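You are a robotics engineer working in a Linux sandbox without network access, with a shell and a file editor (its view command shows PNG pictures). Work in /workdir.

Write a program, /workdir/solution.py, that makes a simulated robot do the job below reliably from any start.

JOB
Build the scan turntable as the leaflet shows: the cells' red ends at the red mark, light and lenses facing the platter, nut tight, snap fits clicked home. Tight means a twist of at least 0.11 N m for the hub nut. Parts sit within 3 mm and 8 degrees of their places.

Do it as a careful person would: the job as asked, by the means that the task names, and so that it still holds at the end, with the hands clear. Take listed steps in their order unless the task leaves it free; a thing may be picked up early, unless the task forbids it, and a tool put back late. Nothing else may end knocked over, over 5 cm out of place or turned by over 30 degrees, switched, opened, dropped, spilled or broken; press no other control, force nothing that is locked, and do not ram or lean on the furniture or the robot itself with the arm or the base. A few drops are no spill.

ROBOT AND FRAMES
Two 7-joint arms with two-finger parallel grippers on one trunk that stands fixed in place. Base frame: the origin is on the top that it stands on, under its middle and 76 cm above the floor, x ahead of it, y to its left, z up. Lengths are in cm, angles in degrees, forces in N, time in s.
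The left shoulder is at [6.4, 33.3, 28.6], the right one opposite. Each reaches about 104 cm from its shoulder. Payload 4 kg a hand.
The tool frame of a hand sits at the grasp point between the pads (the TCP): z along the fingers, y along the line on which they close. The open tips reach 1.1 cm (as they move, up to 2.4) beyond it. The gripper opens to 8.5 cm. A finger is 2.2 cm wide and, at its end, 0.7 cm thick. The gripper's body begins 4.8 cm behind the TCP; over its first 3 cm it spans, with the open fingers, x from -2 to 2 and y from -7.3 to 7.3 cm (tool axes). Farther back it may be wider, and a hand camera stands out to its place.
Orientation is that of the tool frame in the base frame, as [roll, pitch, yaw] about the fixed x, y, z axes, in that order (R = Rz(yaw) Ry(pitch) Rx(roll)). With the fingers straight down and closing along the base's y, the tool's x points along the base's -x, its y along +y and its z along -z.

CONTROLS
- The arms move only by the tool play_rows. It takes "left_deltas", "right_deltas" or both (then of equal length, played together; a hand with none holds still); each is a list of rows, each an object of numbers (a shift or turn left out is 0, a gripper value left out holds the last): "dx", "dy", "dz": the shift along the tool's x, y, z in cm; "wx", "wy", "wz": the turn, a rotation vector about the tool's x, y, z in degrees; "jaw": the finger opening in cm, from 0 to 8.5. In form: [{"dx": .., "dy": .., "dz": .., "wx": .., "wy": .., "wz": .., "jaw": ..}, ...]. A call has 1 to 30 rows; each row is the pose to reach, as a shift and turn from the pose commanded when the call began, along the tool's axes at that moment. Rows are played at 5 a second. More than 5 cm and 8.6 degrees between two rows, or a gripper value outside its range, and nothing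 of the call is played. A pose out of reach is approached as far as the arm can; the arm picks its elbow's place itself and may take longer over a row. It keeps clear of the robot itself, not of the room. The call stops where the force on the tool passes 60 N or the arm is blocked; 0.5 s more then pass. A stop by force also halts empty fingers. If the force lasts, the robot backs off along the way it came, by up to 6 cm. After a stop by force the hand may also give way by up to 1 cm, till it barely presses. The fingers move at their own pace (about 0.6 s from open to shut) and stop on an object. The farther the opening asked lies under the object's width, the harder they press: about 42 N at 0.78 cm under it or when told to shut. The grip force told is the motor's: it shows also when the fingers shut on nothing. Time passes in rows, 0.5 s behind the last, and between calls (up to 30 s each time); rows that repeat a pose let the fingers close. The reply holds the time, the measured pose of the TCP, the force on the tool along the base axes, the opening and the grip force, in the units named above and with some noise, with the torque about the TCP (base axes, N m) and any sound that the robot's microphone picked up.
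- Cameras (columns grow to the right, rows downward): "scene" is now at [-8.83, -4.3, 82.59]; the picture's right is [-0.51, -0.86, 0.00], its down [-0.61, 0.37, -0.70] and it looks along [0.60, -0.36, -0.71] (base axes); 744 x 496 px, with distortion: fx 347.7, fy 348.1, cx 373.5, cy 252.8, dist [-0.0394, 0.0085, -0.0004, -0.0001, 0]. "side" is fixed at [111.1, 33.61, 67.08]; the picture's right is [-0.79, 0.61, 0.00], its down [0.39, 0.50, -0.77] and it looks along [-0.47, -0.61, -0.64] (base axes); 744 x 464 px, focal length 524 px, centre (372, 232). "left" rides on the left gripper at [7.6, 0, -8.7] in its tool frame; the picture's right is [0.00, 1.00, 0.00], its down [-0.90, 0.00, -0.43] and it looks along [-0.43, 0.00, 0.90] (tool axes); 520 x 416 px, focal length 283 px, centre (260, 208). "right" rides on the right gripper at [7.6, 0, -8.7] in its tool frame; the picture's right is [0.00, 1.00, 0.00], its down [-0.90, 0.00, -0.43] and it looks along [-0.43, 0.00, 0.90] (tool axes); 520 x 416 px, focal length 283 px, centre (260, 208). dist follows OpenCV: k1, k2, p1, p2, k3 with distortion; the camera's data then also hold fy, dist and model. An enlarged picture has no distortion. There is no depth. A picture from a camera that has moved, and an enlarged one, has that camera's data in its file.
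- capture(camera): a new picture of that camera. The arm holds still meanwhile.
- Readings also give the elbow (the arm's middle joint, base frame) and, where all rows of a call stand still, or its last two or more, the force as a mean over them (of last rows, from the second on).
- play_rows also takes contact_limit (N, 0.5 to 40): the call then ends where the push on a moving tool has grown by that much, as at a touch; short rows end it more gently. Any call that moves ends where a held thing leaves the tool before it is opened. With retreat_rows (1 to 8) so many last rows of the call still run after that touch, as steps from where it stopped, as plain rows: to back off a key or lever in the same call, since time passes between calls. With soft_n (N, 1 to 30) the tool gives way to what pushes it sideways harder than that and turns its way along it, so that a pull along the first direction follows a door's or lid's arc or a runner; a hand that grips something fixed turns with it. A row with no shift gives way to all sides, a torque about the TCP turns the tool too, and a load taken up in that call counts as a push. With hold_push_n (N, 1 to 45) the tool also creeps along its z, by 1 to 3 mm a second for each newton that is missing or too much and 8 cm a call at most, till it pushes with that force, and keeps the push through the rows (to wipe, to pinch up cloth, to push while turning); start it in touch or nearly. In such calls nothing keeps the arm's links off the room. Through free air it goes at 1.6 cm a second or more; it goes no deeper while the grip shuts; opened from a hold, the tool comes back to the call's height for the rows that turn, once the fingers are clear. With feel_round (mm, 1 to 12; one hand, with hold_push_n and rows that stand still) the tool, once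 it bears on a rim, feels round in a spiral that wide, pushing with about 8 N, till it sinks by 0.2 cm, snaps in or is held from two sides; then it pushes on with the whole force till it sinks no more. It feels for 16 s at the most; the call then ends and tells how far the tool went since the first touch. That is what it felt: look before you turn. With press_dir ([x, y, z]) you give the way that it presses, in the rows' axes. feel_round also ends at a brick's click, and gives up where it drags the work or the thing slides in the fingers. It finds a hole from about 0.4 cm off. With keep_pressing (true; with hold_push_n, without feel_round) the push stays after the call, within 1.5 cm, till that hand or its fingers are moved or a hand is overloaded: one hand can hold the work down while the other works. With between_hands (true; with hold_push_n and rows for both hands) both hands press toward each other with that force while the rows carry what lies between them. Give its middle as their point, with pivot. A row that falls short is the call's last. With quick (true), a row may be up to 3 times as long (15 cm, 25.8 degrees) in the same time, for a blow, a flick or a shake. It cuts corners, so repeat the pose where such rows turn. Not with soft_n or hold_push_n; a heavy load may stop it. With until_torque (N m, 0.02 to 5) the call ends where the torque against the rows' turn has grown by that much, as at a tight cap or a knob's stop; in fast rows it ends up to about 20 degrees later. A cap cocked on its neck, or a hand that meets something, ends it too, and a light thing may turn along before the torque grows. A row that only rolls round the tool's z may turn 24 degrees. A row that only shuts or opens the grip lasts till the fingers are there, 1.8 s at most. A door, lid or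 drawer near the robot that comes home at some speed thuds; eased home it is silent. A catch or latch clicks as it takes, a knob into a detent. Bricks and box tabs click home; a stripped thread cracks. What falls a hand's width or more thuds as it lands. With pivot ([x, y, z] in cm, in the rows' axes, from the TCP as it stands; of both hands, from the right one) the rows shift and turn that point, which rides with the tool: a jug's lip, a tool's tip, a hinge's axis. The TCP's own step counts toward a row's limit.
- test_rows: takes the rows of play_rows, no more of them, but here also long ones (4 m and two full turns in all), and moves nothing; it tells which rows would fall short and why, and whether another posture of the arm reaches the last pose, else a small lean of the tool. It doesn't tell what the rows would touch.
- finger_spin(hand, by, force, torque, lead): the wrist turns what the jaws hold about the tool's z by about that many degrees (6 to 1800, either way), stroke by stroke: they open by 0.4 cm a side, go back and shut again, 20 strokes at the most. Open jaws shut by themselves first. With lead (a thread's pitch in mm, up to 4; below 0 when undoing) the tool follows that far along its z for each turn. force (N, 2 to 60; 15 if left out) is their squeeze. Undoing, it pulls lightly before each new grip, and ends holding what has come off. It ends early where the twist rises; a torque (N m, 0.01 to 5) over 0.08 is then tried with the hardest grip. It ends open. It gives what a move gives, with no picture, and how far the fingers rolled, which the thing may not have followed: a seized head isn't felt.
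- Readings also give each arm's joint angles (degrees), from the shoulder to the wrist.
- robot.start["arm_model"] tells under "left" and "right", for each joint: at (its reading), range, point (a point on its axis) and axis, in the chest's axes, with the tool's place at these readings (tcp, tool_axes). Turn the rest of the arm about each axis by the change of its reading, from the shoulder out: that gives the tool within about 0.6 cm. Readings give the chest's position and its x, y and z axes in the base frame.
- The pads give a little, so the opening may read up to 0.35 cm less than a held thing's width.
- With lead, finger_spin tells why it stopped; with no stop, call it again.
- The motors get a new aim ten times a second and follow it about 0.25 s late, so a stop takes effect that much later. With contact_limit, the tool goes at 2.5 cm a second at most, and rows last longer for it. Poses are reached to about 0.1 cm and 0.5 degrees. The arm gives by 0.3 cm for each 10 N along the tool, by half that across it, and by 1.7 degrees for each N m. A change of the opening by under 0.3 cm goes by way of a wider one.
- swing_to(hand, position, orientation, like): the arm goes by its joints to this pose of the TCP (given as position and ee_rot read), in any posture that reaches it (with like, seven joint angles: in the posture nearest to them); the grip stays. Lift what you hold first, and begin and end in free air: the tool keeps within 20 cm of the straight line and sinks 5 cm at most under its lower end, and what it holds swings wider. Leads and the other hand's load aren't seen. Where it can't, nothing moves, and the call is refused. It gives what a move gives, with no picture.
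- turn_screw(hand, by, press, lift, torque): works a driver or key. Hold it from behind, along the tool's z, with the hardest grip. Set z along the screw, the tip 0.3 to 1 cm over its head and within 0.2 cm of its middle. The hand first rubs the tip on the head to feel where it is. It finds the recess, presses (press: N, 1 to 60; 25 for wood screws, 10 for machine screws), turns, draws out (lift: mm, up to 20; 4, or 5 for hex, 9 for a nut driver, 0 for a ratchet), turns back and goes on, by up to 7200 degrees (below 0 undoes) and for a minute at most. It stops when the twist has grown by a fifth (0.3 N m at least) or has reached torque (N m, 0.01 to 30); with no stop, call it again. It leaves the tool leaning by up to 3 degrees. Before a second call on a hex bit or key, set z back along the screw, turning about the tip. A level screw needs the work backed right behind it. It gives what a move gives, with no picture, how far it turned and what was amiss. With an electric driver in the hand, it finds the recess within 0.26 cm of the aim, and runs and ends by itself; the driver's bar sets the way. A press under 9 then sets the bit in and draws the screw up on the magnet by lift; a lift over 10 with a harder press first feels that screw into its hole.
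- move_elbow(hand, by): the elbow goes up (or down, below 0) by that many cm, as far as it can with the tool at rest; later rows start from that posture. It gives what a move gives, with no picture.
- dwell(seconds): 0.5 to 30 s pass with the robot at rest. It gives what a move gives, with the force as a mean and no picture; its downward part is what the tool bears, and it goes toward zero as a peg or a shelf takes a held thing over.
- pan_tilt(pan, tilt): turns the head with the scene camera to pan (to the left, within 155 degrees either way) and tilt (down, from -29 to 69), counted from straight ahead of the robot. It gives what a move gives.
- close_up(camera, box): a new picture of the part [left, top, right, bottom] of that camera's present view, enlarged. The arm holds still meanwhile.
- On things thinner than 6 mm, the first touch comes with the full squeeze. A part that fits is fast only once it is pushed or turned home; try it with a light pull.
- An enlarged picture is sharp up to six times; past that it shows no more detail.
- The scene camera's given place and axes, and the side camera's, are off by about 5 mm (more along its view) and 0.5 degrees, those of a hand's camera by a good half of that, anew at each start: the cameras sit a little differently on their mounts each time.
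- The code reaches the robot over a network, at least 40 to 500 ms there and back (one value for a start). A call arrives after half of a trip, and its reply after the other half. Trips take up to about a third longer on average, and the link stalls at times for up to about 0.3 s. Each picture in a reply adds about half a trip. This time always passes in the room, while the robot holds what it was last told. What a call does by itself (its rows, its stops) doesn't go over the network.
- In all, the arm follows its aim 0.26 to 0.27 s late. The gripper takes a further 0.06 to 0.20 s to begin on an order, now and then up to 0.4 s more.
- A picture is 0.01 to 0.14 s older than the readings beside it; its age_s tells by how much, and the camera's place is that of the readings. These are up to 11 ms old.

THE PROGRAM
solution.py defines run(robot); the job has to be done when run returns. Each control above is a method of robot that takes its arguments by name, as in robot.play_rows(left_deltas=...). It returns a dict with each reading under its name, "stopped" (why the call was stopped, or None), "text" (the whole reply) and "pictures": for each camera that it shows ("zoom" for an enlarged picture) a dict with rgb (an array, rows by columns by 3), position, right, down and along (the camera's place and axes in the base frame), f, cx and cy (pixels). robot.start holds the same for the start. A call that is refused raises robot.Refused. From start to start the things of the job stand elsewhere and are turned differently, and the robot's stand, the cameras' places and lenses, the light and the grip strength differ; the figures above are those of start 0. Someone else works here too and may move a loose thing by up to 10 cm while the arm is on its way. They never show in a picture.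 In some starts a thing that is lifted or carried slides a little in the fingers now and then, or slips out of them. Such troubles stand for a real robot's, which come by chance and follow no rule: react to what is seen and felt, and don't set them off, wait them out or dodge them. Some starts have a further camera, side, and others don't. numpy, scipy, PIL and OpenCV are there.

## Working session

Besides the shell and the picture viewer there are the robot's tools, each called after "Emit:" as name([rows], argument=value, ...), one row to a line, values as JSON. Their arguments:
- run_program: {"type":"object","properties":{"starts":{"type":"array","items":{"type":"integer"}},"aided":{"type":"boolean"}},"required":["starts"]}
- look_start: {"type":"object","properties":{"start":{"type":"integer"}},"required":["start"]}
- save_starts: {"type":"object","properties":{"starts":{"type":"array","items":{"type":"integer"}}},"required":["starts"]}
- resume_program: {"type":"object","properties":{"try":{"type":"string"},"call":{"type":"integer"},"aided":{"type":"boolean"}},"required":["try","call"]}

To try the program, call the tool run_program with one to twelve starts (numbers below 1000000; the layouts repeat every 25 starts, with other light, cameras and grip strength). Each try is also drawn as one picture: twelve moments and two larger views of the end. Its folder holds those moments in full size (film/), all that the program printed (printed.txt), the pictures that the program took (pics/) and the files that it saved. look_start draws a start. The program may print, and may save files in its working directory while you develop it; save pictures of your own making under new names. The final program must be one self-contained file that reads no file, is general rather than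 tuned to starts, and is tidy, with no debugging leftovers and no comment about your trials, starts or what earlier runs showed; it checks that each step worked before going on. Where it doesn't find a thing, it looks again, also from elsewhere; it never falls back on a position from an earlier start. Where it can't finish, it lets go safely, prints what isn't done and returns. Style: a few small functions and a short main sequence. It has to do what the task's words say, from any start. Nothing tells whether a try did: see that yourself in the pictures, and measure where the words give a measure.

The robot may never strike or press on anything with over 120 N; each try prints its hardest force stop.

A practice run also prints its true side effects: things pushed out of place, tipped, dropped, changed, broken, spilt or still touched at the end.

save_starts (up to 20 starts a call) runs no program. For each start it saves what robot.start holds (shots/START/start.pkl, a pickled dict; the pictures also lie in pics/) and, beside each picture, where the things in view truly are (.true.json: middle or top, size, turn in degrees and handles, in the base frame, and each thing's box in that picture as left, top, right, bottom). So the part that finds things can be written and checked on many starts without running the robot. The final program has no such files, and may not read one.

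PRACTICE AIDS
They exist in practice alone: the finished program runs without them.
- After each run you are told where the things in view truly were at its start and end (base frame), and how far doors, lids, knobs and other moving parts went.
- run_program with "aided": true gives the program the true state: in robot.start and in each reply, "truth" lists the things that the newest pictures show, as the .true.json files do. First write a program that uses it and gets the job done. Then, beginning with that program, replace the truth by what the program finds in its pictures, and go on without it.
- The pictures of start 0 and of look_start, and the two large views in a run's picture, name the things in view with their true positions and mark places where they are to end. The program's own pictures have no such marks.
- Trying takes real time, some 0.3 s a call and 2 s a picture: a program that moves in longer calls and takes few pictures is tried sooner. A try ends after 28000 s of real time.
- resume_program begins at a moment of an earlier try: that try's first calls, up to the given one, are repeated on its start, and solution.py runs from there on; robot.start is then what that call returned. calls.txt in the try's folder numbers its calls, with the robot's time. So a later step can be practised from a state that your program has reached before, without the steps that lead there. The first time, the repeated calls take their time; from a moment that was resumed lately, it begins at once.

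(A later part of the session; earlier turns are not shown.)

```bash
cd /workdir && cat src/g_job.py; cat harness.py
```

```text
# ---------------------------------------------------------------- the job

TALLEST_PART = 15
TILES = [(x, -11) for x in range(-45, 46, 18)] + [(x, 11) for x in range(45, -46, -18)]
MORE_TILES = [(x * (-1) ** row, y) for row, y in enumerate((-20, 0, 20)) for x in range(-54, 55, 18)]
PROBES = [(0.07 * k ** 0.5 * np.cos(2.4 * k), 0.07 * k ** 0.5 * np.sin(2.4 * k)) for k in range(24)]
NUT_TORQUE = 0.16


class Job:
    """The state of the work: the base, the parts found on the bench, and those fitted."""

    def __init__(self, robot):
        self.arms = [Arm(robot, side) for side in ('left', 'right')]
        self.arm = self.base = self.bench = None
        self.loose = []
        self.fitted = []        # these have their poses in the frame of the base
        self.held = None        # the pose, in the tool's frame, of the part in the fingers

    def others(self, part=None):
        return [thing for thing in (self.base, *self.loose) if thing is not part]

    def terrain(self, without=None):
        return self.bench.terrain(self.others(without))

    # -- looking

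    def look(self, terrain, point, radius, distance, tilt, earlier=(), turn_step=30):
        self.arm.travel(plan_look(self.arm, terrain, point, distance, tilt, earlier, turn_step),
                        terrain)
        return self.arm.picture(point, radius)

    def overview(self, terrain, points, tilt=0):
        """Views from high up of those of the points that the camera can be brought over."""
        views = []
        for point in points:
            with contextlib.suppress(Setback):
                views.append(self.look(terrain, point, 16, 40, tilt, turn_step=90))
        return views

    def tiles(self, places):
        return apply(self.bench.frame, [(x, y, 1) for x, y in places])

    def find_base(self):
        """Looks out with both hands; the arm that is nearer to the base will do the work."""
        views = []
        for heading in (0, 30, -30):
            for arm in sorted(self.arms, key=lambda arm: -abs(arm.pose[1, 3])):
                arm.line(shift(z=max(0, 38 - arm.pose[2, 3])) @ arm.aim, 4, jaw=WIDE_OPEN)
                arm.swing_to(arm.pose_of((38, heading, 44, 0, -12, 180)))
                views.append(arm.picture())
            guesses = [fit([view], guess, (1, 0.7, 0.5, 0.3, 0.2, 0.2), leeway=(2, 2, 0.1, .01, .01, 5))
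                       for view in views[-2:] for point in spots(view, BASE, 2, [], 8)
                       for guess in search([view], BASE, turns_of(BASE), point, 8, [0.9], count=1)]
            self.base = max(guesses, key=lambda guess: guess.score, default=None)
            if self.base and self.base.score > 0.45:
                break
        else:
            raise Setback('the base was not found')
        self.arm, idle = sorted(self.arms, key=lambda arm: norm(arm.shoulder - self.base.middle))
        idle.line(idle.pose_of((26, 0, 44, 0, 0, 180)), 4)
        return [view for view in views if view.camera is self.arm.camera]

    def map_bench(self, views):
        self.arm.camera.cast = colour_cast(views, self.base)
        self.bench = Bench(self.base, views,
                           [Thing(PILLAR, pose(arm.shoulder * [1, 1, 0])) for arm in self.arms])

    def survey(self):
        """Finds the base, sets the camera right on it, and finds the parts round it."""
        lookouts = self.find_base()
        self.map_bench(lookouts)
        terrain = self.bench.terrain([], TALLEST_PART)
        tiles = self.overview(terrain, self.tiles(TILES))
        self.calibrate(terrain, tiles)
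        self.map_bench(lookouts + tiles)
        self.loose = identify(tiles, self.bench, [step[0] for step in STEPS], [self.base])
        self.bench.clutter[:] = False
        self.bench.note(lookouts + tiles, self.others())

    def calibrate(self, terrain, tiles):
        """Fits the base's pose and the camera's mount to views of the base from all sides."""
        views = []
        for x, roll in zip((6, -13, -4, 6, -13, -4), range(-135, 136, 54)):
            point = apply(self.base.pose, (x, 0, 1))
            self.arm.travel(plan_look(self.arm, terrain, point, 31, 30, views, roll=roll), terrain)
            views.append(self.arm.picture(point, 10))
        views += list(itertools.compress(tiles, shares(tiles, self.base, []) > 0.25))
        self.base = fit(views, self.base, (0.8, 0.6) + CLOSE_FIT + (0.05, 0.05),
                        leeway=(1, 1, 0.5, 0.01, 0.01, 3), camera=self.arm.camera)
        if self.base.score < 0.45:
            raise Setback('the base does not look as it should')

    def follow_base(self, views):
        """Corrects the pose of the base, which a push may have shifted."""
        views = list(itertools.compress(views, shares(views, self.base, self.loose) > 0.2))
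        if views:
            seen = fit(views, self.base, CLOSE_FIT, self.loose, (0.3, 0.3, 0.001, 0.01, 0.01, 1))
            self.base = seen if seen.score > 0.3 else self.base

    def inspect(self, part):
        """Sees a part closely from two sides, and corrects its pose if it is there."""
        kind, views, wide, terrain = part.kind, [], [], self.terrain()
        for _ in range(2):
            views.append(self.look(terrain, part.middle, kind.model.radius + 3,
                                   17 + 1.5 * kind.model.radius, 28, views))
            wide.append(self.arm.picture())
        if norm(part.middle - self.base.middle) < 17:
            self.follow_base(wide)
        others = self.others(part)
        best = fit_resting(views, part, others)
        heights = np.arange(0, max(self.terrain(part).height(part.middle), 1) + 0.6, 0.3).clip(0, 15)
        for enough, *ways in ((1, 1, 0), (0.55, len(kind.rests), 36), (0.45, 1, 180)):
            if best.score < enough:
                turns = [*mistakes(best), *turns_of(kind, *ways)]
                guesses = search(views, kind, turns, part.middle, 2, heights)
                fits = [fit_resting(views, guess, others) for guess in guesses]
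                best = max([best] + [thing for thing in fits if not sunk(thing, others)],
                           key=lambda thing: thing.score)
        if best.score < 0.4:
            return None
        part.pose, part.score = best.pose, best.score
        self.bench.note(wide, self.others())
        return views

    def doubt_neighbours(self, part):
        """Looks again at the parts beside one, and forgets those that are not there."""
        for other in self.others(part)[1:]:
            if norm(other.middle - part.middle) < 10 and not self.inspect(other):
                self.loose.remove(other)

    def locate(self, part):
        """Close views of a part: where it was last seen, or else wherever it is to be found."""
        views = part.score and self.inspect(part)
        near = [part.middle * [1, 1, 0] + UP] * bool(part.score)
        for points, tilt in ((near, 0), (near, 30), (self.tiles(TILES), 0), (self.tiles(MORE_TILES), 20)):
            if not views:
                wide = self.overview(self.bench.terrain(self.others(part), TALLEST_PART), points, tilt)
                known = self.others(part)[1:] + [Thing(twin.kind, self.base.pose @ twin.pose)
                                                 for twin in self.fitted if twin.kind is part.kind]
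                for guess in distinct(sightings(wide, self.bench, part.kind, known, True))[:3]:
                    if guess.score > 0.25 and not views:
                        part.pose = guess.pose
                        views = self.inspect(part)
        if not views:
            part.score = 0
            raise Lost(f'the {part.kind.name} was not found')
        return views

    # -- handling

    def pick(self, part, plan, views):
        """Takes a part; returns a view of it in the fingers as it lay."""
        arm, grip, model = self.arm, plan.grip, part.kind.model
        goal = plan.start @ grip.tool
        back = shift(z=-self.standoff(part, grip))
        arm.travel(goal @ back, self.terrain(), jaw=grip.opening)
        above = arm.picture(part.middle, model.radius + 0.8)
        seen = fit(views + [above], part, CLOSE_FIT[-4:], self.others(part))
        if agreement(above, seen, self.others(part)) < 0.45 * part.score:
            raise Setback('it is no longer where it was')
        goal = pose(seen.middle - part.middle) @ goal
        arm.settle(goal @ back @ shift(z=0.5))
        if arm.line(goal, 0.4, contact_limit=4) and norm((arm.pose - goal)[:3, 3]) > 0.25:
            arm.line(goal @ back)
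            raise Setback('the fingers met something on their way')
        arm.jaws(0)
        if abs(arm.opening + 0.1 - grip.hold.width) > 0.45:
            self.release(part, grip)
            raise Setback('the fingers did not close on it as they should')
        self.held = pose((inv(arm.pose) @ goal)[:3, 3] * [1, 0, 1]) @ inv(grip.tool)
        return self.in_hand(part)

    def standoff(self, part, grip):
        """How far the hand backs off from a grip for its tips to be clear of the part."""
        points = apply(inv(grip.tool), part.kind.model.cloud)
        return tip(grip.hold.width) - points[abs(points[:, 0]) < 2, 2].min() + 1.2

    def in_hand(self, part):
        """The pose in the tool's frame in which the camera sees the held part."""
        arm = self.arm
        part.pose = arm.pose @ self.held
        view = arm.picture(part.middle, part.kind.model.radius + 0.8)
        seen = fit([view], part, CLOSE_FIT, leeway=(0.2, 0.03, 0.2, 1.5, 4, 1), axes=arm.pose)
        return Thing(part.kind, inv(arm.pose) @ seen.pose, seen.score)

    def carry(self, part, plan, before, height):
        """Brings the held part to that height over its goal, and allows for any slide."""
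        arm = self.arm
        part.pose = arm.pose @ self.held
        arm.travel(shift(z=height) @ plan.goal @ inv(self.held), self.terrain(part), load=part)
        after = self.in_hand(part)
        distance, turn = misfit(after, before.pose)
        if distance > 0.08 or turn > 2:
            self.held = after.pose @ inv(before.pose) @ self.held

    def insert(self, part, seat):
        """Feels the held part into its seat, trying round about if it does not go in at once."""
        arm, kind, mark = self.arm, part.kind, len(self.arm.heard)
        home = shift(z=kind.short) @ seat @ inv(self.held)
        over = kind.entry - kind.short
        for tries, (x, y) in enumerate(PROBES):
            arm.settle(shift(x, y, over + 0.3) @ home)
            over = self.sink(home, gently=kind.short > 0)
            if kind.snap and not kind.short and (over < kind.entry - 0.25 or tries > 7):
                over = self.click(kind, mark) - home[2, 3]
            part.fast = 'snap' in arm.heard[mark:]
            if part.fast or over < 0.22:
                return
        raise Setback('it does not go into its seat')

    def sink(self, home, gently):
        """Lowers the tool while the part gives way; returns how far it stays over its home."""
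        arm, before = self.arm, np.inf
        while 0.2 < (over := arm.pose[2, 3] - home[2, 3]) < before - 0.15:
            before = over
            touched = arm.line(shift(z=-over - 0.05) @ arm.aim, 0.15, contact_limit=3)
            if touched and not gently and arm.pose[2, 3] - home[2, 3] > 0.2:
                before = arm.pose[2, 3] - home[2, 3]
                arm.push(4)
        return over

    def click(self, kind, mark):
        """Pushes, and once more harder, until a snap is heard; returns the tool's height."""
        for force in (kind.snap, 1.4 * kind.snap):
            if 'snap' not in self.arm.heard[mark:]:
                self.arm.push(force)
        return self.arm.pose[2, 3]

    def lay_down(self, goal):
        self.arm.line(shift(z=-0.5) @ goal @ inv(self.held), 0.15, contact_limit=2.5)

    def release(self, part, grip):
        arm = self.arm
        if self.held is not None:
            part.pose, self.held = arm.pose @ self.held, None
        arm.jaws(grip.opening)
        arm.line(arm.aim @ shift(z=-self.standoff(part, grip)), 1)

    def move(self, part, seat, views):
        """Puts a part in its seat or, if no grip allows that, to a place from which one will."""
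        arm, kind, terrain = self.arm, part.kind, self.terrain(part)
        direct = plan_move(arm, terrain, kind, likenesses(kind, part.pose), likenesses(kind, seat), 31)
        plan = direct or plan_respite(arm, terrain, part)
        if not plan:
            self.doubt_neighbours(part)
            raise Setback('there is no way to take hold of it')
        part.fast, before = False, self.pick(part, plan, views)
        try:
            self.carry(part, plan, before, kind.entry + 0.8 if direct else 1)
            self.insert(part, plan.goal) if direct else self.lay_down(plan.goal)
        except Setback:
            self.recover(part, plan)
            raise
        self.release(part, plan.grip)

    def recover(self, part, plan):
        """After a mishap with a part in hand: sets it down safely, or notes where it fell."""
        arm = self.arm
        try:
            arm.play([arm.aim] * 2)
            if abs(arm.opening - plan.grip.hold.width) < 0.5:
                arm.line(shift(z=part.kind.entry + 1) @ arm.aim, 0.5)
                part.pose, terrain = arm.pose @ self.held, self.terrain(part)
                goal = plan_lay_down(arm, terrain, part, plan)
                arm.travel(shift(z=1) @ goal @ inv(self.held), terrain, load=part)
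                self.lay_down(goal)
        finally:
            part.pose, self.held = arm.pose @ self.held, None
            part.pose = shift(z=min(0, -self.terrain(part).above(part.cloud, wide=False))) @ part.pose
            self.release(part, plan.grip)

    def press(self, part):
        """Presses a part home from above with shut fingers."""
        arm, mark = self.arm, len(self.arm.heard)
        top = apply(placed(self.base.pose, part.pose[:3, 3]), part.kind.top)
        goal = plan_touch(arm, self.terrain(part), top, 0, 0, (0, 15, -15))
        arm.travel(shift(z=2) @ goal, self.terrain(), jaw=0)
        arm.settle(shift(z=0.6) @ goal)
        arm.line(shift(z=-0.6) @ goal, 0.15, contact_limit=2)
        self.click(part.kind, mark)
        arm.line(shift(z=2) @ goal, 1)
        part.fast = 'snap' in arm.heard[mark:]

    def tighten(self, nut, seat):
        """Spins the nut down its thread until it bears the torque."""
        arm, hold = self.arm, NUT.holds[0]
        point = np.r_[seat[:2, 3], nut.pose[2, 3] + hold.point[2] - hold.depth[1]]
        goal = plan_touch(arm, self.terrain(nut), point, hold.width, hold.width + 1.3)
        arm.travel(shift(z=3) @ goal, self.terrain(), jaw=hold.width + 1.3)
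        arm.settle(shift(z=1.8) @ goal)
        arm.line(goal, 0.4, contact_limit=4)
        arm.settle(goal)
        for _ in range(5):
            reply = arm.act('finger_spin', by=1080, force=20, torque=NUT_TORQUE, lead=1)
            nut.fast = bool(reply['stopped'])
            if nut.fast:
                break
        arm.jaws(hold.width + 1.3)
        arm.line(shift(z=3) @ arm.aim, 1)

    def build(self, kind, support, place):
        """One step of the leaflet: acts on what it sees, until the part is seated and fast."""
        place = next((thing.pose for thing in self.fitted if thing.kind is support), np.eye(4)) @ place
        part = max((thing for thing in self.loose if thing.kind is kind),
                   key=lambda thing: thing.score, default=Thing(kind, shift(z=-50)))
        self.loose += [part] * (part not in self.loose)
        pressed = 0
        for _ in range(12):
            try:
                views = self.locate(part)
                seat = self.base.pose @ place
                aside, over = offset(part, seat)
                if aside or not -0.9 < over < 0.7 or pressed == 2:
                    pressed = 0
                    self.move(part, seat, views)
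                elif kind is NUT and not part.fast:
                    self.tighten(part, seat)
                elif kind.snap and not (part.fast and over < 0.28):
                    pressed += 1
                    self.press(part)
                elif over < 0.22 or part.fast:
                    return self.add_to_base(part)
                else:
                    self.move(part, seat, views)
            except Lost:
                raise
            except Setback as setback:
                print(f'{kind.name}: {setback}; trying again')
        raise Setback(f'the {kind.name} could not be fitted')

    def add_to_base(self, part):
        self.loose.remove(part)
        self.fitted.append(Thing(part.kind, inv(self.base.pose) @ part.pose))
        solids = self.base.kind.model.solids + moved(part.kind.model.solids, self.fitted[-1].pose)
        self.base = Thing(replace(BASE, model=Model(solids, 0.4)), self.base.pose)

    def clear_hands(self):
        if self.arm:
            with contextlib.suppress(Setback):
                self.arm.line(shift(z=max(0, 28 - self.arm.pose[2, 3])) @ self.arm.aim, 3)


def offset(part, seat):
    """Whether a part is off its seat sideways or askew, and how far it is over it."""
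    step = part.middle - apply(seat, part.kind.model.middle)
    return norm(step[:2]) > 0.28 or misfit(part, seat)[1] > 7, step[2]


def distinct(things):
    """Leaves out the things that stand where an earlier one does."""
    return [thing for i, thing in enumerate(things)
            if all(norm(thing.middle - other.middle) > 2 for other in things[:i])]


def run(robot):
    job = Job(robot)
    try:
        job.survey()
        for step in STEPS:
            job.build(*step)
        print('The turntable is built.')
    except Setback as setback:
        left = ', '.join(step[0].name for step in STEPS[len(job.fitted):])
        print(f'Stopped, as {setback}. Not fitted: {left}.')
    job.clear_hands()
"""Development wrapper: runs prog.py and logs what it does (to log.txt in the run's folder)."""
import os; os.environ['OPENBLAS_NUM_THREADS']='1'
import sys; sys.path.insert(0,'/workdir')
import pickle,time,re,importlib.util,shutil,traceback
import numpy as np, cv2
cv2.setNumThreads(1); np.set_printoptions(precision=2,suppress=True,linewidth=220)
shutil.copy('/workdir/prog.py','prog_used.py')
import prog as P
from prog import *
NAMES={'control card':CARD,'support roller':ROLLER,'thrust bush':BUSH,'dotted platter':PLATTER,'gear motor':MOTOR,'drive wheel':WHEEL,'battery cell':CELL,'battery cover':COVER,'speed knob':KNOB,'hub nut':NUT,'prop stage':STAGE,'camera mast':MAST,'fill light':LIGHT}
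S=dict(job=None,t=0,calls=0,truth=[],pics=0,t0=time.time(),home=None); F=open('log.txt','w'); REC=open('rec.pkl','wb')
def log(*a): print(f"[{S['calls']} {S['t']:.0f}s]",*a,file=F,flush=True)
def rel(T): return inv(S['job'].base.pose)@T
def where(t):
    tr=[x for x in S['truth'] if NAMES.get(x['name']) is t.kind]
    e=min((t.middle-x['centre'] for x in tr),key=norm,default=None)
    return f"{t.kind.name} at {apply(inv(S['job'].base.pose),t.middle)} upset {upset(t.kind,t.pose):.1f} score {t.score:.2f}"+(f' err {e}' if e is not None else '')
def rec(tag,**k): pickle.dump((tag,k),REC); REC.flush()
def pack(v): return dict(png=cv2.imencode('.png',v.rgb)[1],n=v.n,focal=v.focal,centre=v.centre,tool=v.tool,opening=v.opening,truth=v.truth)
def th(t): return (t.kind.name,t.pose.copy(),t.score)
class Proxy:
    def __init__(s,r): s.r=r; s.start=r.start; s.Refused=r.Refused
    def __getattr__(s,n):
        def f(**k):
            S['calls']+=1
            try: r=getattr(s.r,n)(**k)
            except s.Refused as e: log('   REFUSED',n,e); raise
            S['t']=r.get('t',S['t'])
            if r.get('pictures'): S['truth']=r.get('truth') or []
            notes=[l for l in r['text'].split('\n') if l and not re.match(r'(t|left_\w+|right_\w+|left_joint angles|right_joint angles|(left|right)_mean force|chest \w+|head pan, tilt):|(left|right) joints allow',l)]
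            notes=[x for x in notes if 'changed by as much' not in x and not(n=='move_elbow' and 'out of reach' in x)]
            if n!='close_up' and notes: log('     ',n,' | '.join(x[:330 if n=='finger_spin' else 110] for x in notes))
            elif 'heard' in r['text']: log('      close_up',r['text'][:200])
            return r
        return f
def wrap(owner,name,after,before=None):
    f=getattr(owner,name)
    def g(*a,**k):
        if before: before(*a,**k)
        try: r=f(*a,**k)
        except Setback as e:
            if not getattr(e,'logged',0): log('  SETBACK in',name,e); e.logged=1
            raise
        if after: after(r,*a,**k)
        return r
    setattr(owner,name,g)
def pic(v,arm,*a,**k):
    v.n=S['calls']; v.opening=arm.opening; v.truth=S['truth']; S['last']=v; S['views']=S.get('views',[])[-40:]+[v]
wrap(Arm,'picture',pic)
def surveyed(r,j):
    C=inv(MOUNT)@j.arm.camera.mount
    log('base',j.base.pose[:3,3],rotvec(j.base.pose),f'{j.base.score:.2f}','mount',C[:3,3],rotvec(C),'cast',j.arm.camera.cast,j.arm.side,f'cpu {time.process_time():.0f}')
    log('loose',' '.join(f'{t.kind.name.split()[-1]}({p[0]:.0f},{p[1]:.0f}){t.score:.2f}' for t in j.loose for p in [apply(inv(j.base.pose),t.middle)]))
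    rec('survey',views=[pack(v) for v in S['views'] if v.camera is j.arm.camera],base=j.base.pose,mount=j.arm.camera.mount,cast=j.arm.camera.cast,side=j.arm.side,loose=[th(t) for t in j.loose])
wrap(Job,'survey',surveyed)
def insp0(j,p): S['guess']=th(p)
def insp(r,j,p):
    log('  inspect',where(p) if r else 'NOT SEEN',*([f'moved {norm(p.pose[:3,3]-S["guess"][1][:3,3]):.2f}'] if r else []))
    rec('inspect',views=[pack(v) for v in S['views'][-4::2]],wide=[pack(v) for v in S['views'][-3::2]],fitted=[th(t) for t in j.fitted],guess=S['guess'],part=th(p),ok=bool(r),others=[th(t) for t in j.others(p)],mount=j.arm.camera.mount)
wrap(Job,'inspect',insp,insp0)
def pick0(j,p,plan,views):
    g=plan.grip; log(f'  grip w {g.hold.width} open {g.opening:.1f} cost {g.cost:.0f} tilt {tilts(plan.start@g.tool):.0f}->{tilts(plan.goal@g.tool):.0f} goal',rel(plan.goal)[:3,3],'tool',g.tool[:3,3])
    rec('plan',start=plan.start,goal=plan.goal,tool=g.tool,width=g.hold.width,opening=g.opening,clutter=np.packbits(j.bench.clutter))
def picked(r,j,p,plan,views): log(f'  picked opening {j.arm.opening:.2f} q',j.arm.angles.round()); rec('above',views=[pack(S['views'][-2])],part=th(p))
wrap(Job,'pick',picked,pick0)
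def inhand(r,j,p):
    E=Thing(p.kind,j.held); log('  in hand: seen-held',r.middle-E.middle,rotvec(r.pose@inv(j.held)),f'score {r.score:.2f}',where(p).partition('err')[2])
    rec('hand',views=[pack(S['last'])],part=th(p),held=j.held,seen=th(r))
wrap(Job,'in_hand',inhand)
wrap(Job,'sink',lambda r,j,home,gently:log(f'  sink over {r:.2f} aside',apply(placed(inv(j.base.pose),[0,0,0]),(j.arm.pose-home)[:3,3])[:2],'F',j.arm.force))
wrap(Job,'insert',lambda r,j,p,seat:log('  inserted',rel(j.arm.pose@j.held)[:3,3]-rel(seat)[:3,3],'fast',p.fast,'F',j.arm.force))
wrap(Job,'press',lambda r,j,p:log('  pressed fast',p.fast))
wrap(Job,'tighten',lambda r,j,p,seat:log('  tightened fast',p.fast))
wrap(Job,'move',None); wrap(Job,'locate',None); wrap(Job,'recover',lambda r,j,p,g:log('  recovered',where(p)))
def built(r,j,kind,sup,seat):
    seat=next((t.pose for t in j.fitted if t.kind is sup),np.eye(4))@seat
    p=j.fitted[-1]; log('DONE',kind.name,p.middle-apply(seat,kind.model.middle),f'{misfit(p,seat)[1]:.1f}deg cpu {time.process_time():.0f} real {time.time()-S["t0"]:.0f}')
wrap(Job,'build',built,lambda j,kind,*a:log('==',kind.name))
def fb0(j,v): S['b0']=j.base
wrap(Job,'follow_base',lambda r,j,v:log('  base moved',(inv(S['b0'].pose)@j.base.pose)[:2,3],rotvec(inv(S['b0'].pose)@j.base.pose)[2:],f'{j.base.score:.2f}' if j.base is not S['b0'] else 'UNSEEN'),fb0)
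wrap(Job,'__init__',lambda r,j,robot:S.update(job=j))
def run(robot):
    try: P.run(Proxy(robot))
    except Exception: log(traceback.format_exc()); raise
    j=S['job']; log('END',len(j.fitted))
    if j.bench:
        T=j.terrain(); vs=[]
        for _ in range(2): vs.append(j.look(T,apply(j.base.pose,(-2,0,5)),17,45,45,vs))
        cv2.imwrite('end.png',np.hstack([v.rgb for v in vs])[...,::-1]); rec('end',views=[pack(v) for v in vs],fitted=[th(t) for t in j.fitted])
```

```bash
cd /workdir && cat rc.py lg.sh ed.py dv.py mos.py build.py; ls runs | tail -30; ls start0/pics
```

```text
from dv import *
from PIL import Image
KIND={k.name:k for k in [BASE]+[k[0] for k in STEPS]}
def recs(run):
    out=[]
    with open(f'/workdir/runs/{run}/rec.pkl','rb') as f:
        while True:
            try: out.append(pickle.load(f))
            except Exception: return out
def camera_of(R):
    c=Camera(); k=R[0][1]; c.mount,c.cast=k['mount'],k['cast']; return c
import glob,functools
@functools.lru_cache(None)
def picmap(run):
    fs=sorted(glob.glob(f'/workdir/runs/{run}/pics/*_zoom.png'),key=lambda f:int(f.split('/')[-1].split('_')[0]))
    ns=[int(l.split()[0]) for l in open(f'/workdir/runs/{run}/calls.txt') if 'close_up' in l]
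    return dict(zip(ns,fs))
def view(run,p,cam):
    rgb=cv2.imdecode(p['png'],1) if 'png' in p else np.array(Image.open(picmap(run)[p['n']]).convert('RGB'))
    v=View(dict(rgb=rgb,f=p['focal'],cx=p['centre'][0]+.5,cy=p['centre'][1]+.5),cam,p['tool'],p['opening']); v.truth=p['truth']; v.n=p['n']; return v
def thing(t): return Thing(KIND[t[0]],t[1],t[2])
def others_of(k):
    O=[thing(o) for o in k['others']]
    if k.get('fitted'): O[0]=Thing(replace(BASE,model=Model(BASE.model.solids+[s for t in k['fitted'] for s in moved(KIND[t[0]].model.solids,t[1])],.4)),O[0].pose)
    return O
#!/bin/bash
# usage: lg.sh run from_pattern n
awk -v p="$2" 'index($0,p){f=1} f' runs/$1/log.txt | head -${3:-30} | cut -c1-${4:-150}
def edit(p,*pairs):
    p='/workdir/'+p; s=open(p).read()
    for a,b in pairs:
        assert s.count(a)==1,(p,a,s.count(a))
        s=s.replace(a,b)
    open(p,'w').write(s)
def between(p,start,end,new):
    p='/workdir/'+p; s=open(p).read(); i=s.index(start); j=s.index(end,i) if end else len(s)
    open(p,'w').write(s[:i]+new+s[j:])
import os; os.environ['OPENBLAS_NUM_THREADS']='1'
import pickle,time,sys
from prog import *
import prog
from mos import mosaic
from tab2 import base_of, truth
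np.set_printoptions(precision=2,suppress=True,linewidth=200)
cv2.setNumThreads(1)
NAMES={'control card':CARD,'support roller':ROLLER,'thrust bush':BUSH,'dotted platter':PLATTER,'gear motor':MOTOR,'drive wheel':WHEEL,'battery cell':CELL,'battery cover':COVER,'speed knob':KNOB,'hub nut':NUT,'prop stage':STAGE,'camera mast':MAST,'fill light':LIGHT}
LAY=[2,3,4,5,6,8,10,13,14,16,17,21,22,23]
def load(s):
    S=pickle.load(open(f'/workdir/data/survey{s}.pkl','rb')); cams={k:Camera() for k in('left','right')}
    n,o,yaw,_=base_of(s%25)
    return [View(z,cams[z['side']],z['tool'],8.5) for z in S],pose([*o,2.1],[0,0,yaw])
def draw(view,things,k=1,crop=None):
    im=cv2.resize(view.rgb,None,fx=k,fy=k,interpolation=cv2.INTER_CUBIC).copy()
    for t in things:
        m=t.kind.model; i=m.edges_seen(apply(inv(t.pose),view.eye),1000); P=apply(t.pose,m.points[i]); P=P[view.shows(P)]
        for u,v in (view.project(P)+.5)*k-.5: cv2.circle(im,(int(round(u*4)),int(round(v*4))),3,(255,0,255),-1,cv2.LINE_AA,2)
    if crop:
        u,v=(view.project(things[0].middle)*k).astype(int); im=cv2.getRectSubPix(im,(crop,crop),(int(u),int(v)))
    return im
import numpy as np, cv2
from PIL import Image
def mosaic(ims,cols,path,scale=1.0,labels=None):
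    ims=[np.ascontiguousarray(i[...,:3] if i.ndim==3 else np.dstack([i]*3)) for i in ims]
    if scale!=1: ims=[cv2.resize(i,None,fx=scale,fy=scale,interpolation=cv2.INTER_AREA if scale<1 else cv2.INTER_CUBIC) for i in ims]
    h=max(i.shape[0] for i in ims); w=max(i.shape[1] for i in ims)
    rows=(len(ims)+cols-1)//cols
    M=np.zeros((rows*h,cols*w,3),np.uint8)
    for k,i in enumerate(ims):
        y,x=k//cols*h,k%cols*w
        M[y:y+i.shape[0],x:x+i.shape[1]]=i
        if labels: cv2.putText(M,str(labels[k]),(x+3,y+14),cv2.FONT_HERSHEY_SIMPLEX,.45,(255,0,255),1,cv2.LINE_AA)
    Image.fromarray(M).save(path)
import glob,sys
src='\n\n'.join(open(f).read().rstrip('\n')+'\n' for f in sorted(glob.glob('/workdir/src/[a-z]_*.py')))
open('/workdir/prog.py','w').write(src)
if 'final' in sys.argv: open('/workdir/solution.py','w').write(src)
print(len(src.splitlines()),'lines')
014_start93
015_start43
016_start43
017_start43
018_start43
019_start43
020_start17
020_start6
021_start10
021_start13
021_start14
021_start16
021_start2
021_start21
021_start22
021_start23
021_start3
021_start4
021_start5
021_start8
022_start10
022_start3
023_start10
023_start3
024_start1
025_start10
025_start17
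025_start3
025_start5
025_start6
000_left.json
000_left.png
000_right.json
000_right.png
000_scene.json
000_scene.png
000_side.json
000_side.png
```

```bash
cd /workdir && cat runs/025_start10/log.txt | cut -c1-200 | grep -v "sink over\|play_rows" | head -150
```

```text
[55 119s] base [ 53.39 -22.26   2.08] [ 0.    0.   45.04] 0.67 mount [0.18 0.02 0.02] [ 0.54  0.1  -0.24] cast [-0.06  0.01] right cpu 86
[55 119s] loose cover(-36,8)0.75 platter(24,1)0.78 stage(26,-13)0.90 motor(-23,6)0.79 cell(-18,-12)0.60 nut(14,-16)0.64 bush(7,16)0.87 roller(3,-16)0.63 roller(-3,-16)0.60 head(17,23)0.59 card(-43,-12
[55 119s] == control card
[62 163s]   inspect control card at [-42.69 -11.81   0.49] upset 0.0 score 0.53 err [-0.02 -0.12 -0.03] moved 0.10
[62 163s]   grip w 1.6 open 2.9 cost 0 tilt 0->0 goal [-14.25  -3.61   0.4 ] tool [0.   0.   2.88]
[71 179s]   in hand: seen-held [-0.19 -0.01  0.04] [-0.18  0.38 -0.14] score 0.43  [-0.03 -0.02  0.  ]
[71 179s]   picked opening 1.61 q [-41.  35.   9. 120. -12.  26.  14.]
[73 185s]   in hand: seen-held [ 0.27  0.02 -0.4 ] [-1.59  1.04  0.32] score 0.34  [0.04 0.01 0.05]
[208 327s]   SETBACK in insert it does not go into its seat
[214 337s]   recovered control card at [-29.97 -12.04   0.45] upset 0.2 score 0.53 err [ -5.27 -17.17  -3.07]
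[220 346s]   inspect control card at [-30.05 -11.48   0.51] upset 0.0 score 0.48 err [-0.02  0.06 -0.01] moved 0.57
[220 346s]   grip w 1.6 open 2.9 cost 0 tilt 0->0 goal [-14.25  -3.61   0.4 ] tool [0.   0.   2.88]
[226 357s]   in hand: seen-held [-0.11 -0.01  0.06] [ 0.51  0.36 -0.2 ] score 0.50  [-0.1   0.04  0.  ]
[226 357s]   picked opening 1.64 q [-21.  36.  11. 117. -12.  28.  11.]
[228 361s]   in hand: seen-held [ 0.22  0.01 -0.3 ] [-0.45  0.76  0.53] score 0.39  [-0.07 -0.01  0.07]
[354 491s]   SETBACK in insert it does not go into its seat
[360 503s]   recovered control card at [-29.97 -12.07   0.45] upset 0.3 score 0.48 err [ -5.15 -17.    -3.07]
[366 511s]   inspect control card at [-30.08 -11.78   0.51] upset 0.0 score 0.50 err [-0.04  0.03 -0.01] moved 0.32
[366 511s]   grip w 1.6 open 2.9 cost 0 tilt 0->0 goal [-14.25  -3.61   0.4 ] tool [0.   0.   2.88]
[372 522s]   in hand: seen-held [-0.1  -0.01  0.04] [-0.04  0.35 -0.27] score 0.49  [-0.08  0.06  0.  ]
[372 522s]   picked opening 1.58 q [-20.  36.  13. 117. -16.  28.  15.]
[374 526s]   in hand: seen-held [-0.05 -0.   -0.04] [-0.52  0.2  -0.16] score 0.43  [-0.06 -0.06  0.01]
[383 537s]   inserted [-0.2   0.05  0.16] fast False F [-1.8 -1.2 -0.4]
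[391 549s]   base moved [-0.24  0.02] [-0.29] 0.57
[391 549s]   inspect control card at [-14.22  -3.62   2.18] upset 0.0 score 0.50 err [-0.05 -0.01  0.06] moved 0.06
[391 549s] DONE control card [ 0.03 -0.01  0.14] 0.5deg cpu 94 real 768
[391 549s] == cell
[397 562s]   inspect cell at [-17.88 -12.16  -0.18] upset 0.0 score 0.58 err [-0.04 -0.04  0.  ] moved 0.17
[397 562s]   grip w 1.38 open 2.7 cost 0 tilt 0->0 goal [-14.24   0.8    1.05] tool [1.98 0.   0.  ]
[403 570s]   in hand: seen-held [-0.02 -0.01 -0.04] [-0.01  1.36 -0.11] score 0.50  [-0.11 -0.07  0.01]
[403 570s]   picked opening 1.38 q [-20.  40.  -9. 106.  11.  34.  49.]
[405 573s]   in hand: seen-held [-0.01 -0.01 -0.05] [-0.03  1.39 -0.11] score 0.52  [-0.1  -0.03 -0.  ]
[409 579s]   inserted [-0.11 -0.02 -0.02] fast True F [-2.68 -4.66  6.6 ]
[417 591s]   base moved [-0.02 -0.01] [-0.13] 0.63
[417 591s]   inspect cell at [-14.27   0.82   1.11] upset 0.0 score 0.56 err [-0.04  0.01  0.09] moved 0.11
[417 591s] DONE cell [-0.06  0.02  0.06] 0.2deg cpu 96 real 816
[417 591s] == cell
[423 603s]   inspect cell at [ -8.6  -19.66  -0.48] upset 0.0 score 0.57 err [-0.11  0.02  0.  ] moved 0.15
[423 603s]   grip w 1.38 open 2.1 cost 14 tilt 0->0 goal [-14.24   4.01   1.05] tool [1.98 0.   0.  ]
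[429 612s]   in hand: seen-held [-0.08 -0.01  0.04] [ 0.    1.16 -0.16] score 0.49  [-0.05 -0.01  0.02]
[429 612s]   picked opening 1.34 q [-18.  51. -14.  81.  14.  49.  62.]
[431 617s]   in hand: seen-held [-0.04 -0.01 -0.  ] [-0.01  1.33 -0.14] score 0.54  [-0.02 -0.04  0.01]
[435 623s]   inserted [-0.09 -0.06  0.01] fast True F [-2.38 -2.01  6.86]
[443 635s]   base moved [-0.01  0.04] [0.1] 0.61
[443 635s]   inspect cell at [-14.25   4.03   1.15] upset 0.0 score 0.54 err [-0.1   0.01  0.13] moved 0.14
[443 635s] DONE cell [-0.03  0.02  0.1 ] 0.4deg cpu 99 real 896
[443 635s] == cover
[451 648s]   inspect cover at [-35.91   8.17   0.13] upset 0.0 score 0.73 err [-0.01  0.01  0.01] moved 0.09
[451 648s]   grip w 1.24 open 2.5 cost 10 tilt 20->20 goal [-14.24  -0.     1.6 ] tool [0.   2.32 3.67]
[457 656s]   in hand: seen-held [-0.04  0.    0.02] [ 0.25  0.42 -0.47] score 0.70  [0.06 0.03 0.03]
[457 656s]   picked opening 1.20 q [-38.  32.  18. 138. -36.  34.   5.]
[460 666s]   in hand: seen-held [-0.07  0.02  0.08] [-1.03 -0.06 -0.09] score 0.61  [0.01 0.04 0.4 ]
[464 673s]   inserted [ 0.03 -0.    0.38] fast True F [-4.17  1.99  5.86]
[472 687s]   base moved [ 0.02 -0.07] [-0.29] 0.65
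[472 687s]   inspect cover at [-14.26  -0.02   2.89] upset 0.0 score 0.72 err [-0.04 -0.05 -0.03] moved 0.31
[472 687s] DONE cover [-0.02 -0.02  0.06] 0.1deg cpu 101 real 979
[472 687s] == knob
[478 698s]   inspect knob at [-47.97  -6.97  -0.9 ] upset 90.0 score 0.56 err [-0.05 -0.02  0.08] moved 0.10
[478 698s]   grip w 2.2 open 3.5 cost 42 tilt 60->30 goal [-14.22  -3.62   2.74] tool [-1.64  0.    2.79]
[484 708s]   in hand: seen-held [-0.14 -0.   -0.  ] [ 0.31  1.16 -0.07] score 0.50  [-0.03 -0.07  0.06]
[484 708s]   picked opening 2.14 q [-103.   64.  -13.   98.  -29.   69.  149.]
[488 716s]   recovered knob at [-41.69  -7.64   0.06] upset 77.6 score 0.56 err [4.9  3.91 1.04]
[488 716s]   SETBACK in move it slipped out of the fingers
[495 731s]   inspect knob at [-42.72  -6.65  -0.24] upset 0.0 score 0.67 err [ 0.07 -0.11  0.04] moved 2.37
[495 731s]   grip w 2.2 open 3.5 cost 0 tilt 0->0 goal [-14.22  -3.62   2.74] tool [0.   0.   2.76]
[503 744s]   in hand: seen-held [-0.11 -0.   -0.1 ] [ 0.3  -6.76  0.05] score 0.58  [ 0.08 -0.13  0.05]
[503 744s]   picked opening 2.17 q [-38.  32.  14. 130. -23.  20.  22.]
[505 750s]   in hand: seen-held [-0.09 -0.01 -0.12] [-0.05 -6.3  -0.01] score 0.54  [0.16 0.   0.08]
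[517 764s]   inserted [0.04 0.03 0.25] fast False F [-0.2  0.3 -0.4]
[525 775s]   base moved [-0.03  0.1 ] [0.13] 0.61
[525 775s]   inspect knob at [-14.23  -3.64   3.77] upset 0.0 score 0.69 err [-0.05  0.02  0.15] moved 0.14
[529 785s]   pressed fast True
[535 794s]   base moved [ 0.   -0.04] [-0.05] 0.62
[535 794s]   inspect knob at [-14.25  -3.6    3.65] upset 0.0 score 0.68 err [-0.08  0.02  0.13] moved 0.12
[535 794s] DONE knob [-0.02  0.02  0.01] 0.0deg cpu 106 real 1125
[535 794s] == motor
[541 805s]   inspect motor at [-22.67   5.86   0.39] upset 0.0 score 0.73 err [-0.02 -0.05  0.07] moved 0.12
[541 805s]   grip w 4.4 open 5.7 cost 0 tilt 0->0 goal [-7.75  0.    0.  ] tool [0.   0.   2.91]
[547 816s]   in hand: seen-held [-0.12 -0.01  0.12] [-0.22  3.01  0.44] score 0.73  [-0.02 -0.03  0.07]
[547 816s]   picked opening 4.40 q [  2.  28.   7. 139. -15.  13.  25.]
[549 820s]   in hand: seen-held [-0.03 -0.01  0.01] [ 0.09  2.81 -0.49] score 0.71  [-0.02 -0.    0.08]
[552 825s]   inserted [ 0.03 -0.03  0.22] fast True F [ 0.44 -2.1   1.18]
[560 836s]   base moved [-0.04 -0.04] [-0.08] 0.64
[560 836s]   inspect motor at [-7.76 -0.01  1.56] upset 1.7 score 0.76 err [-0.07 -0.03  0.04] moved 0.16
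[560 836s] DONE motor [-0.01 -0.01  0.06] 1.7deg cpu 108 real 1186
[560 836s] == drive wheel
[568 848s]   inspect drive wheel at [-33.53  -4.41  -0.24] upset 0.0 score 0.72 err [-0.09 -0.02  0.05] moved 0.20
[568 848s]   grip w 2.4 open 3.7 cost 0 tilt 0->2 goal [-7.77 -0.01  1.99] tool [0.   0.   2.65]
[574 858s]   in hand: seen-held [-0.1  -0.01  0.08] [-0.12  0.46  0.02] score 0.71  [-0.05  0.05  0.05]
[574 858s]   picked opening 2.37 q [-27.  31.   7. 132. -12.  18.  13.]
[576 864s]   in hand: seen-held [-0.08 -0.01  0.06] [-0.09  0.82  0.01] score 0.72  [-0.06  0.06  0.05]
[582 871s]   inserted [-0.01  0.03  0.31] fast False F [ 0.9 -0.5  0.1]
[590 882s]   base moved [0.04 0.05] [-0.01] 0.70
[590 882s]   inspect drive wheel at [-7.8  -0.    2.98] upset 0.0 score 0.77 err [-0.01  0.02  0.06] moved 0.18
[594 892s]   pressed fast True
[600 900s]   base moved [-0.   -0.02] [-0.02] 0.71
[600 900s]   inspect drive wheel at [-7.79 -0.02  2.88] upset 0.0 score 0.75 err [-0.09 -0.    0.06] moved 0.10
[600 900s] DONE drive wheel [ 0.01 -0.01  0.04] 1.7deg cpu 111 real 1265
[600 900s] == bush
[606 911s]   inspect bush at [ 7.11 16.04 -1.42] upset 0.0 score 0.56 err [ 0.02 -0.    0.16] moved 0.08
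[606 911s]   grip w 2.6 open 3.9 cost 30 tilt 0->0 goal [0.   0.   1.33] tool [0.   0.   2.99]
[615 926s]   SETBACK in pick the fingers did not close on it as they should
[621 936s]   inspect bush at [ 7.8  16.53 -1.34] upset 0.0 score 0.56 err [0.07 0.03 0.24] moved 0.85
[621 936s]   grip w 2.6 open 3.9 cost 12 tilt 10->10 goal [0.   0.   1.33] tool [0.15 0.   2.65]
[628 947s]   in hand: seen-held [-0.09 -0.01  0.12] [-0.14  0.44  0.03] score 0.46  [ 0.07 -0.02  0.24]
[628 947s]   picked opening 2.56 q [ 32.  49.   4.  88. -12.  52. -31.]
[630 952s]   in hand: seen-held [-0.09 -0.01  0.13] [-0.14  0.91  0.03] score 0.64  [0.09 0.03 0.27]
[762 1096s]   SETBACK in insert it does not go into its seat
[768 1109s]   recovered bush at [ 7.83 16.67 -1.57] upset 0.4 score 0.56 err [-6.   17.45 -8.49]
[774 1119s]   inspect bush at [ 7.81 16.69 -1.35] upset 0.0 score 0.59 err [ 0.06 -0.05  0.23] moved 0.22
[774 1119s]   grip w 2.6 open 3.9 cost 12 tilt 10->10 goal [0.   0.   1.33] tool [0.15 0.   2.65]
[781 1130s]   in hand: seen-held [-0.11 -0.01  0.11] [-0.15  0.62  0.04] score 0.48  [0.06 0.04 0.23]
[781 1130s]   picked opening 2.51 q [ 32.  49.   2.  87. -10.  52. -33.]
[783 1135s]   in hand: seen-held [-0.11 -0.01  0.12] [-0.16  1.13  0.04] score 0.66  [0.03 0.01 0.19]
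[917 1280s]   SETBACK in insert it does not go into its seat
[923 1293s]   recovered bush at [ 7.72 16.59 -1.57] upset 0.1 score 0.59 err [-6.03 17.22 -8.49]
[929 1302s]   inspect bush at [ 7.68 16.7  -1.39] upset 0.0 score 0.58 err [-0.03 -0.03  0.19] moved 0.21
[929 1302s]   grip w 2.6 open 3.9 cost 12 tilt 10->10 goal [0.   0.   1.33] tool [0.15 0.   2.65]
[936 1313s]   in hand: seen-held [-0.05 -0.01  0.07] [-0.07  0.32  0.02] score 0.47  [-0.03  0.02  0.19]
[936 1313s]   picked opening 2.53 q [ 31.  49.   1.  88.  -9.  51. -35.]
[938 1318s]   in hand: seen-held [-0.06 -0.01  0.1 ] [-0.09  0.74  0.03] score 0.67  [ 0.05 -0.03  0.11]
[961 1351s]   inserted [-0.05  0.1   0.21] fast False F [-0.72 -0.73  3.58]
[969 1362s]   base moved [-0.03  0.09] [0.09] 0.67
[969 1362s]   inspect bush at [-0.05  0.05  1.98] upset 0.0 score 0.71 err [-0.1   0.    0.16] moved 0.08
[969 1362s] DONE bush [-0.05  0.05  0.15] 0.0deg cpu 118 real 2243
[969 1362s] == roller
[975 1373s]   inspect roller at [  3.35 -15.53   0.18] upset 0.0 score 0.73 err [-0.05  0.08  0.16] moved 0.21
[975 1373s]   grip w 2.17 open 3.5 cost 0 tilt 0->0 goal [ 4.81 -0.    1.2 ] tool [1.91 0.   0.  ]
[982 1384s]   in hand: seen-held [ 0.07 -0.01 -0.01] [-0.03  7.85 -0.1 ] score 0.57  [0.01 0.02 0.16]
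[982 1384s]   picked opening 2.14 q [-3. 56. -9. 69.  9. 56. 38.]
[984 1387s]   in hand: seen-held [-0.01 -0.   -0.09] [-0.01  3.87 -0.05] score 0.52  [0.02 0.   0.11]
[1104 1515s]   SETBACK in insert it does not go into its seat
[1110 1525s]   recovered roller at [  4.48 -13.83  -0.11] upset 0.1 score 0.73 err [ 3.77  6.28 -0.14]
[1116 1535s]   base moved [ 0.05 -0.02] [0.04] 0.62
[1116 1535s]   inspect roller at [  4.14 -13.55   0.05] upset 37.1 score 0.72 err [-0.12 -0.02  0.13] moved 0.42
[1116 1535s]   grip w 2.17 open 2.9 cost 56 tilt 40->0 goal [-29.63 -12.37  -0.12] tool [2.16 0.   0.5 ]
[1124 1555s]   in hand: seen-held [-0.05 -0.02  0.02] [ 0.03  1.07 -0.19] score 0.46  [-0.05 -0.01 -0.01]
[1124 1555s]   picked opening 2.26 q [  29.   51.   10.  100.   70.   30. -110.]
[1129 1566s]   in hand: seen-held [-0.1  -0.03  0.04] [ 0.08  1.56 -0.03] score 0.36  [ 0.02 -0.03  0.07]
[1138 1579s]   inspect roller at [-29.61 -12.31  -0.14] upset 0.0 score 0.58 err [-0.05  0.08 -0.06] moved 0.16
[1138 1579s]   grip w 2.17 open 3.5 cost 0 tilt 0->0 goal [ 4.81 -0.    1.2 ] tool [1.91 0.   0.  ]
[1146 1591s]   in hand: seen-held [-0.16 -0.01  0.08] [ 0.02 -2.54 -0.04] score 0.57  [-0.03 -0.   -0.05]
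[1146 1591s]   picked opening 2.16 q [-40.  38. -16. 116.  20.  29.  -5.]
[1151 1601s]   in hand: seen-held [-0.15 -0.01 -0.07] [-0.03  2.29 -0.06] score 0.57  [-0.01 -0.01  0.  ]
[1290 1746s]   SETBACK in insert it does not go into its seat
[1296 1759s]   recovered roller at [-25.62  -4.27  -0.12] upset 0.1 score 0.58 err [-20.04  -3.79  -0.14]
[1302 1766s]   inspect roller at [-25.6   -4.26  -0.04] upset 0.0 score 0.65 err [-0.03  0.04  0.04] moved 0.08
[1302 1766s]   grip w 2.17 open 3.5 cost 0 tilt 0->0 goal [ 4.81 -0.    1.2 ] tool [1.91 0.   0.  ]
[1309 1776s]   in hand: seen-held [-0.14 -0.01  0.08] [ 0.06 -1.12 -0.16] score 0.55  [-0.02 -0.02  0.07]
[1309 1776s]   picked opening 2.14 q [-15.  32.   4. 127.  -5.  21.   7.]
```

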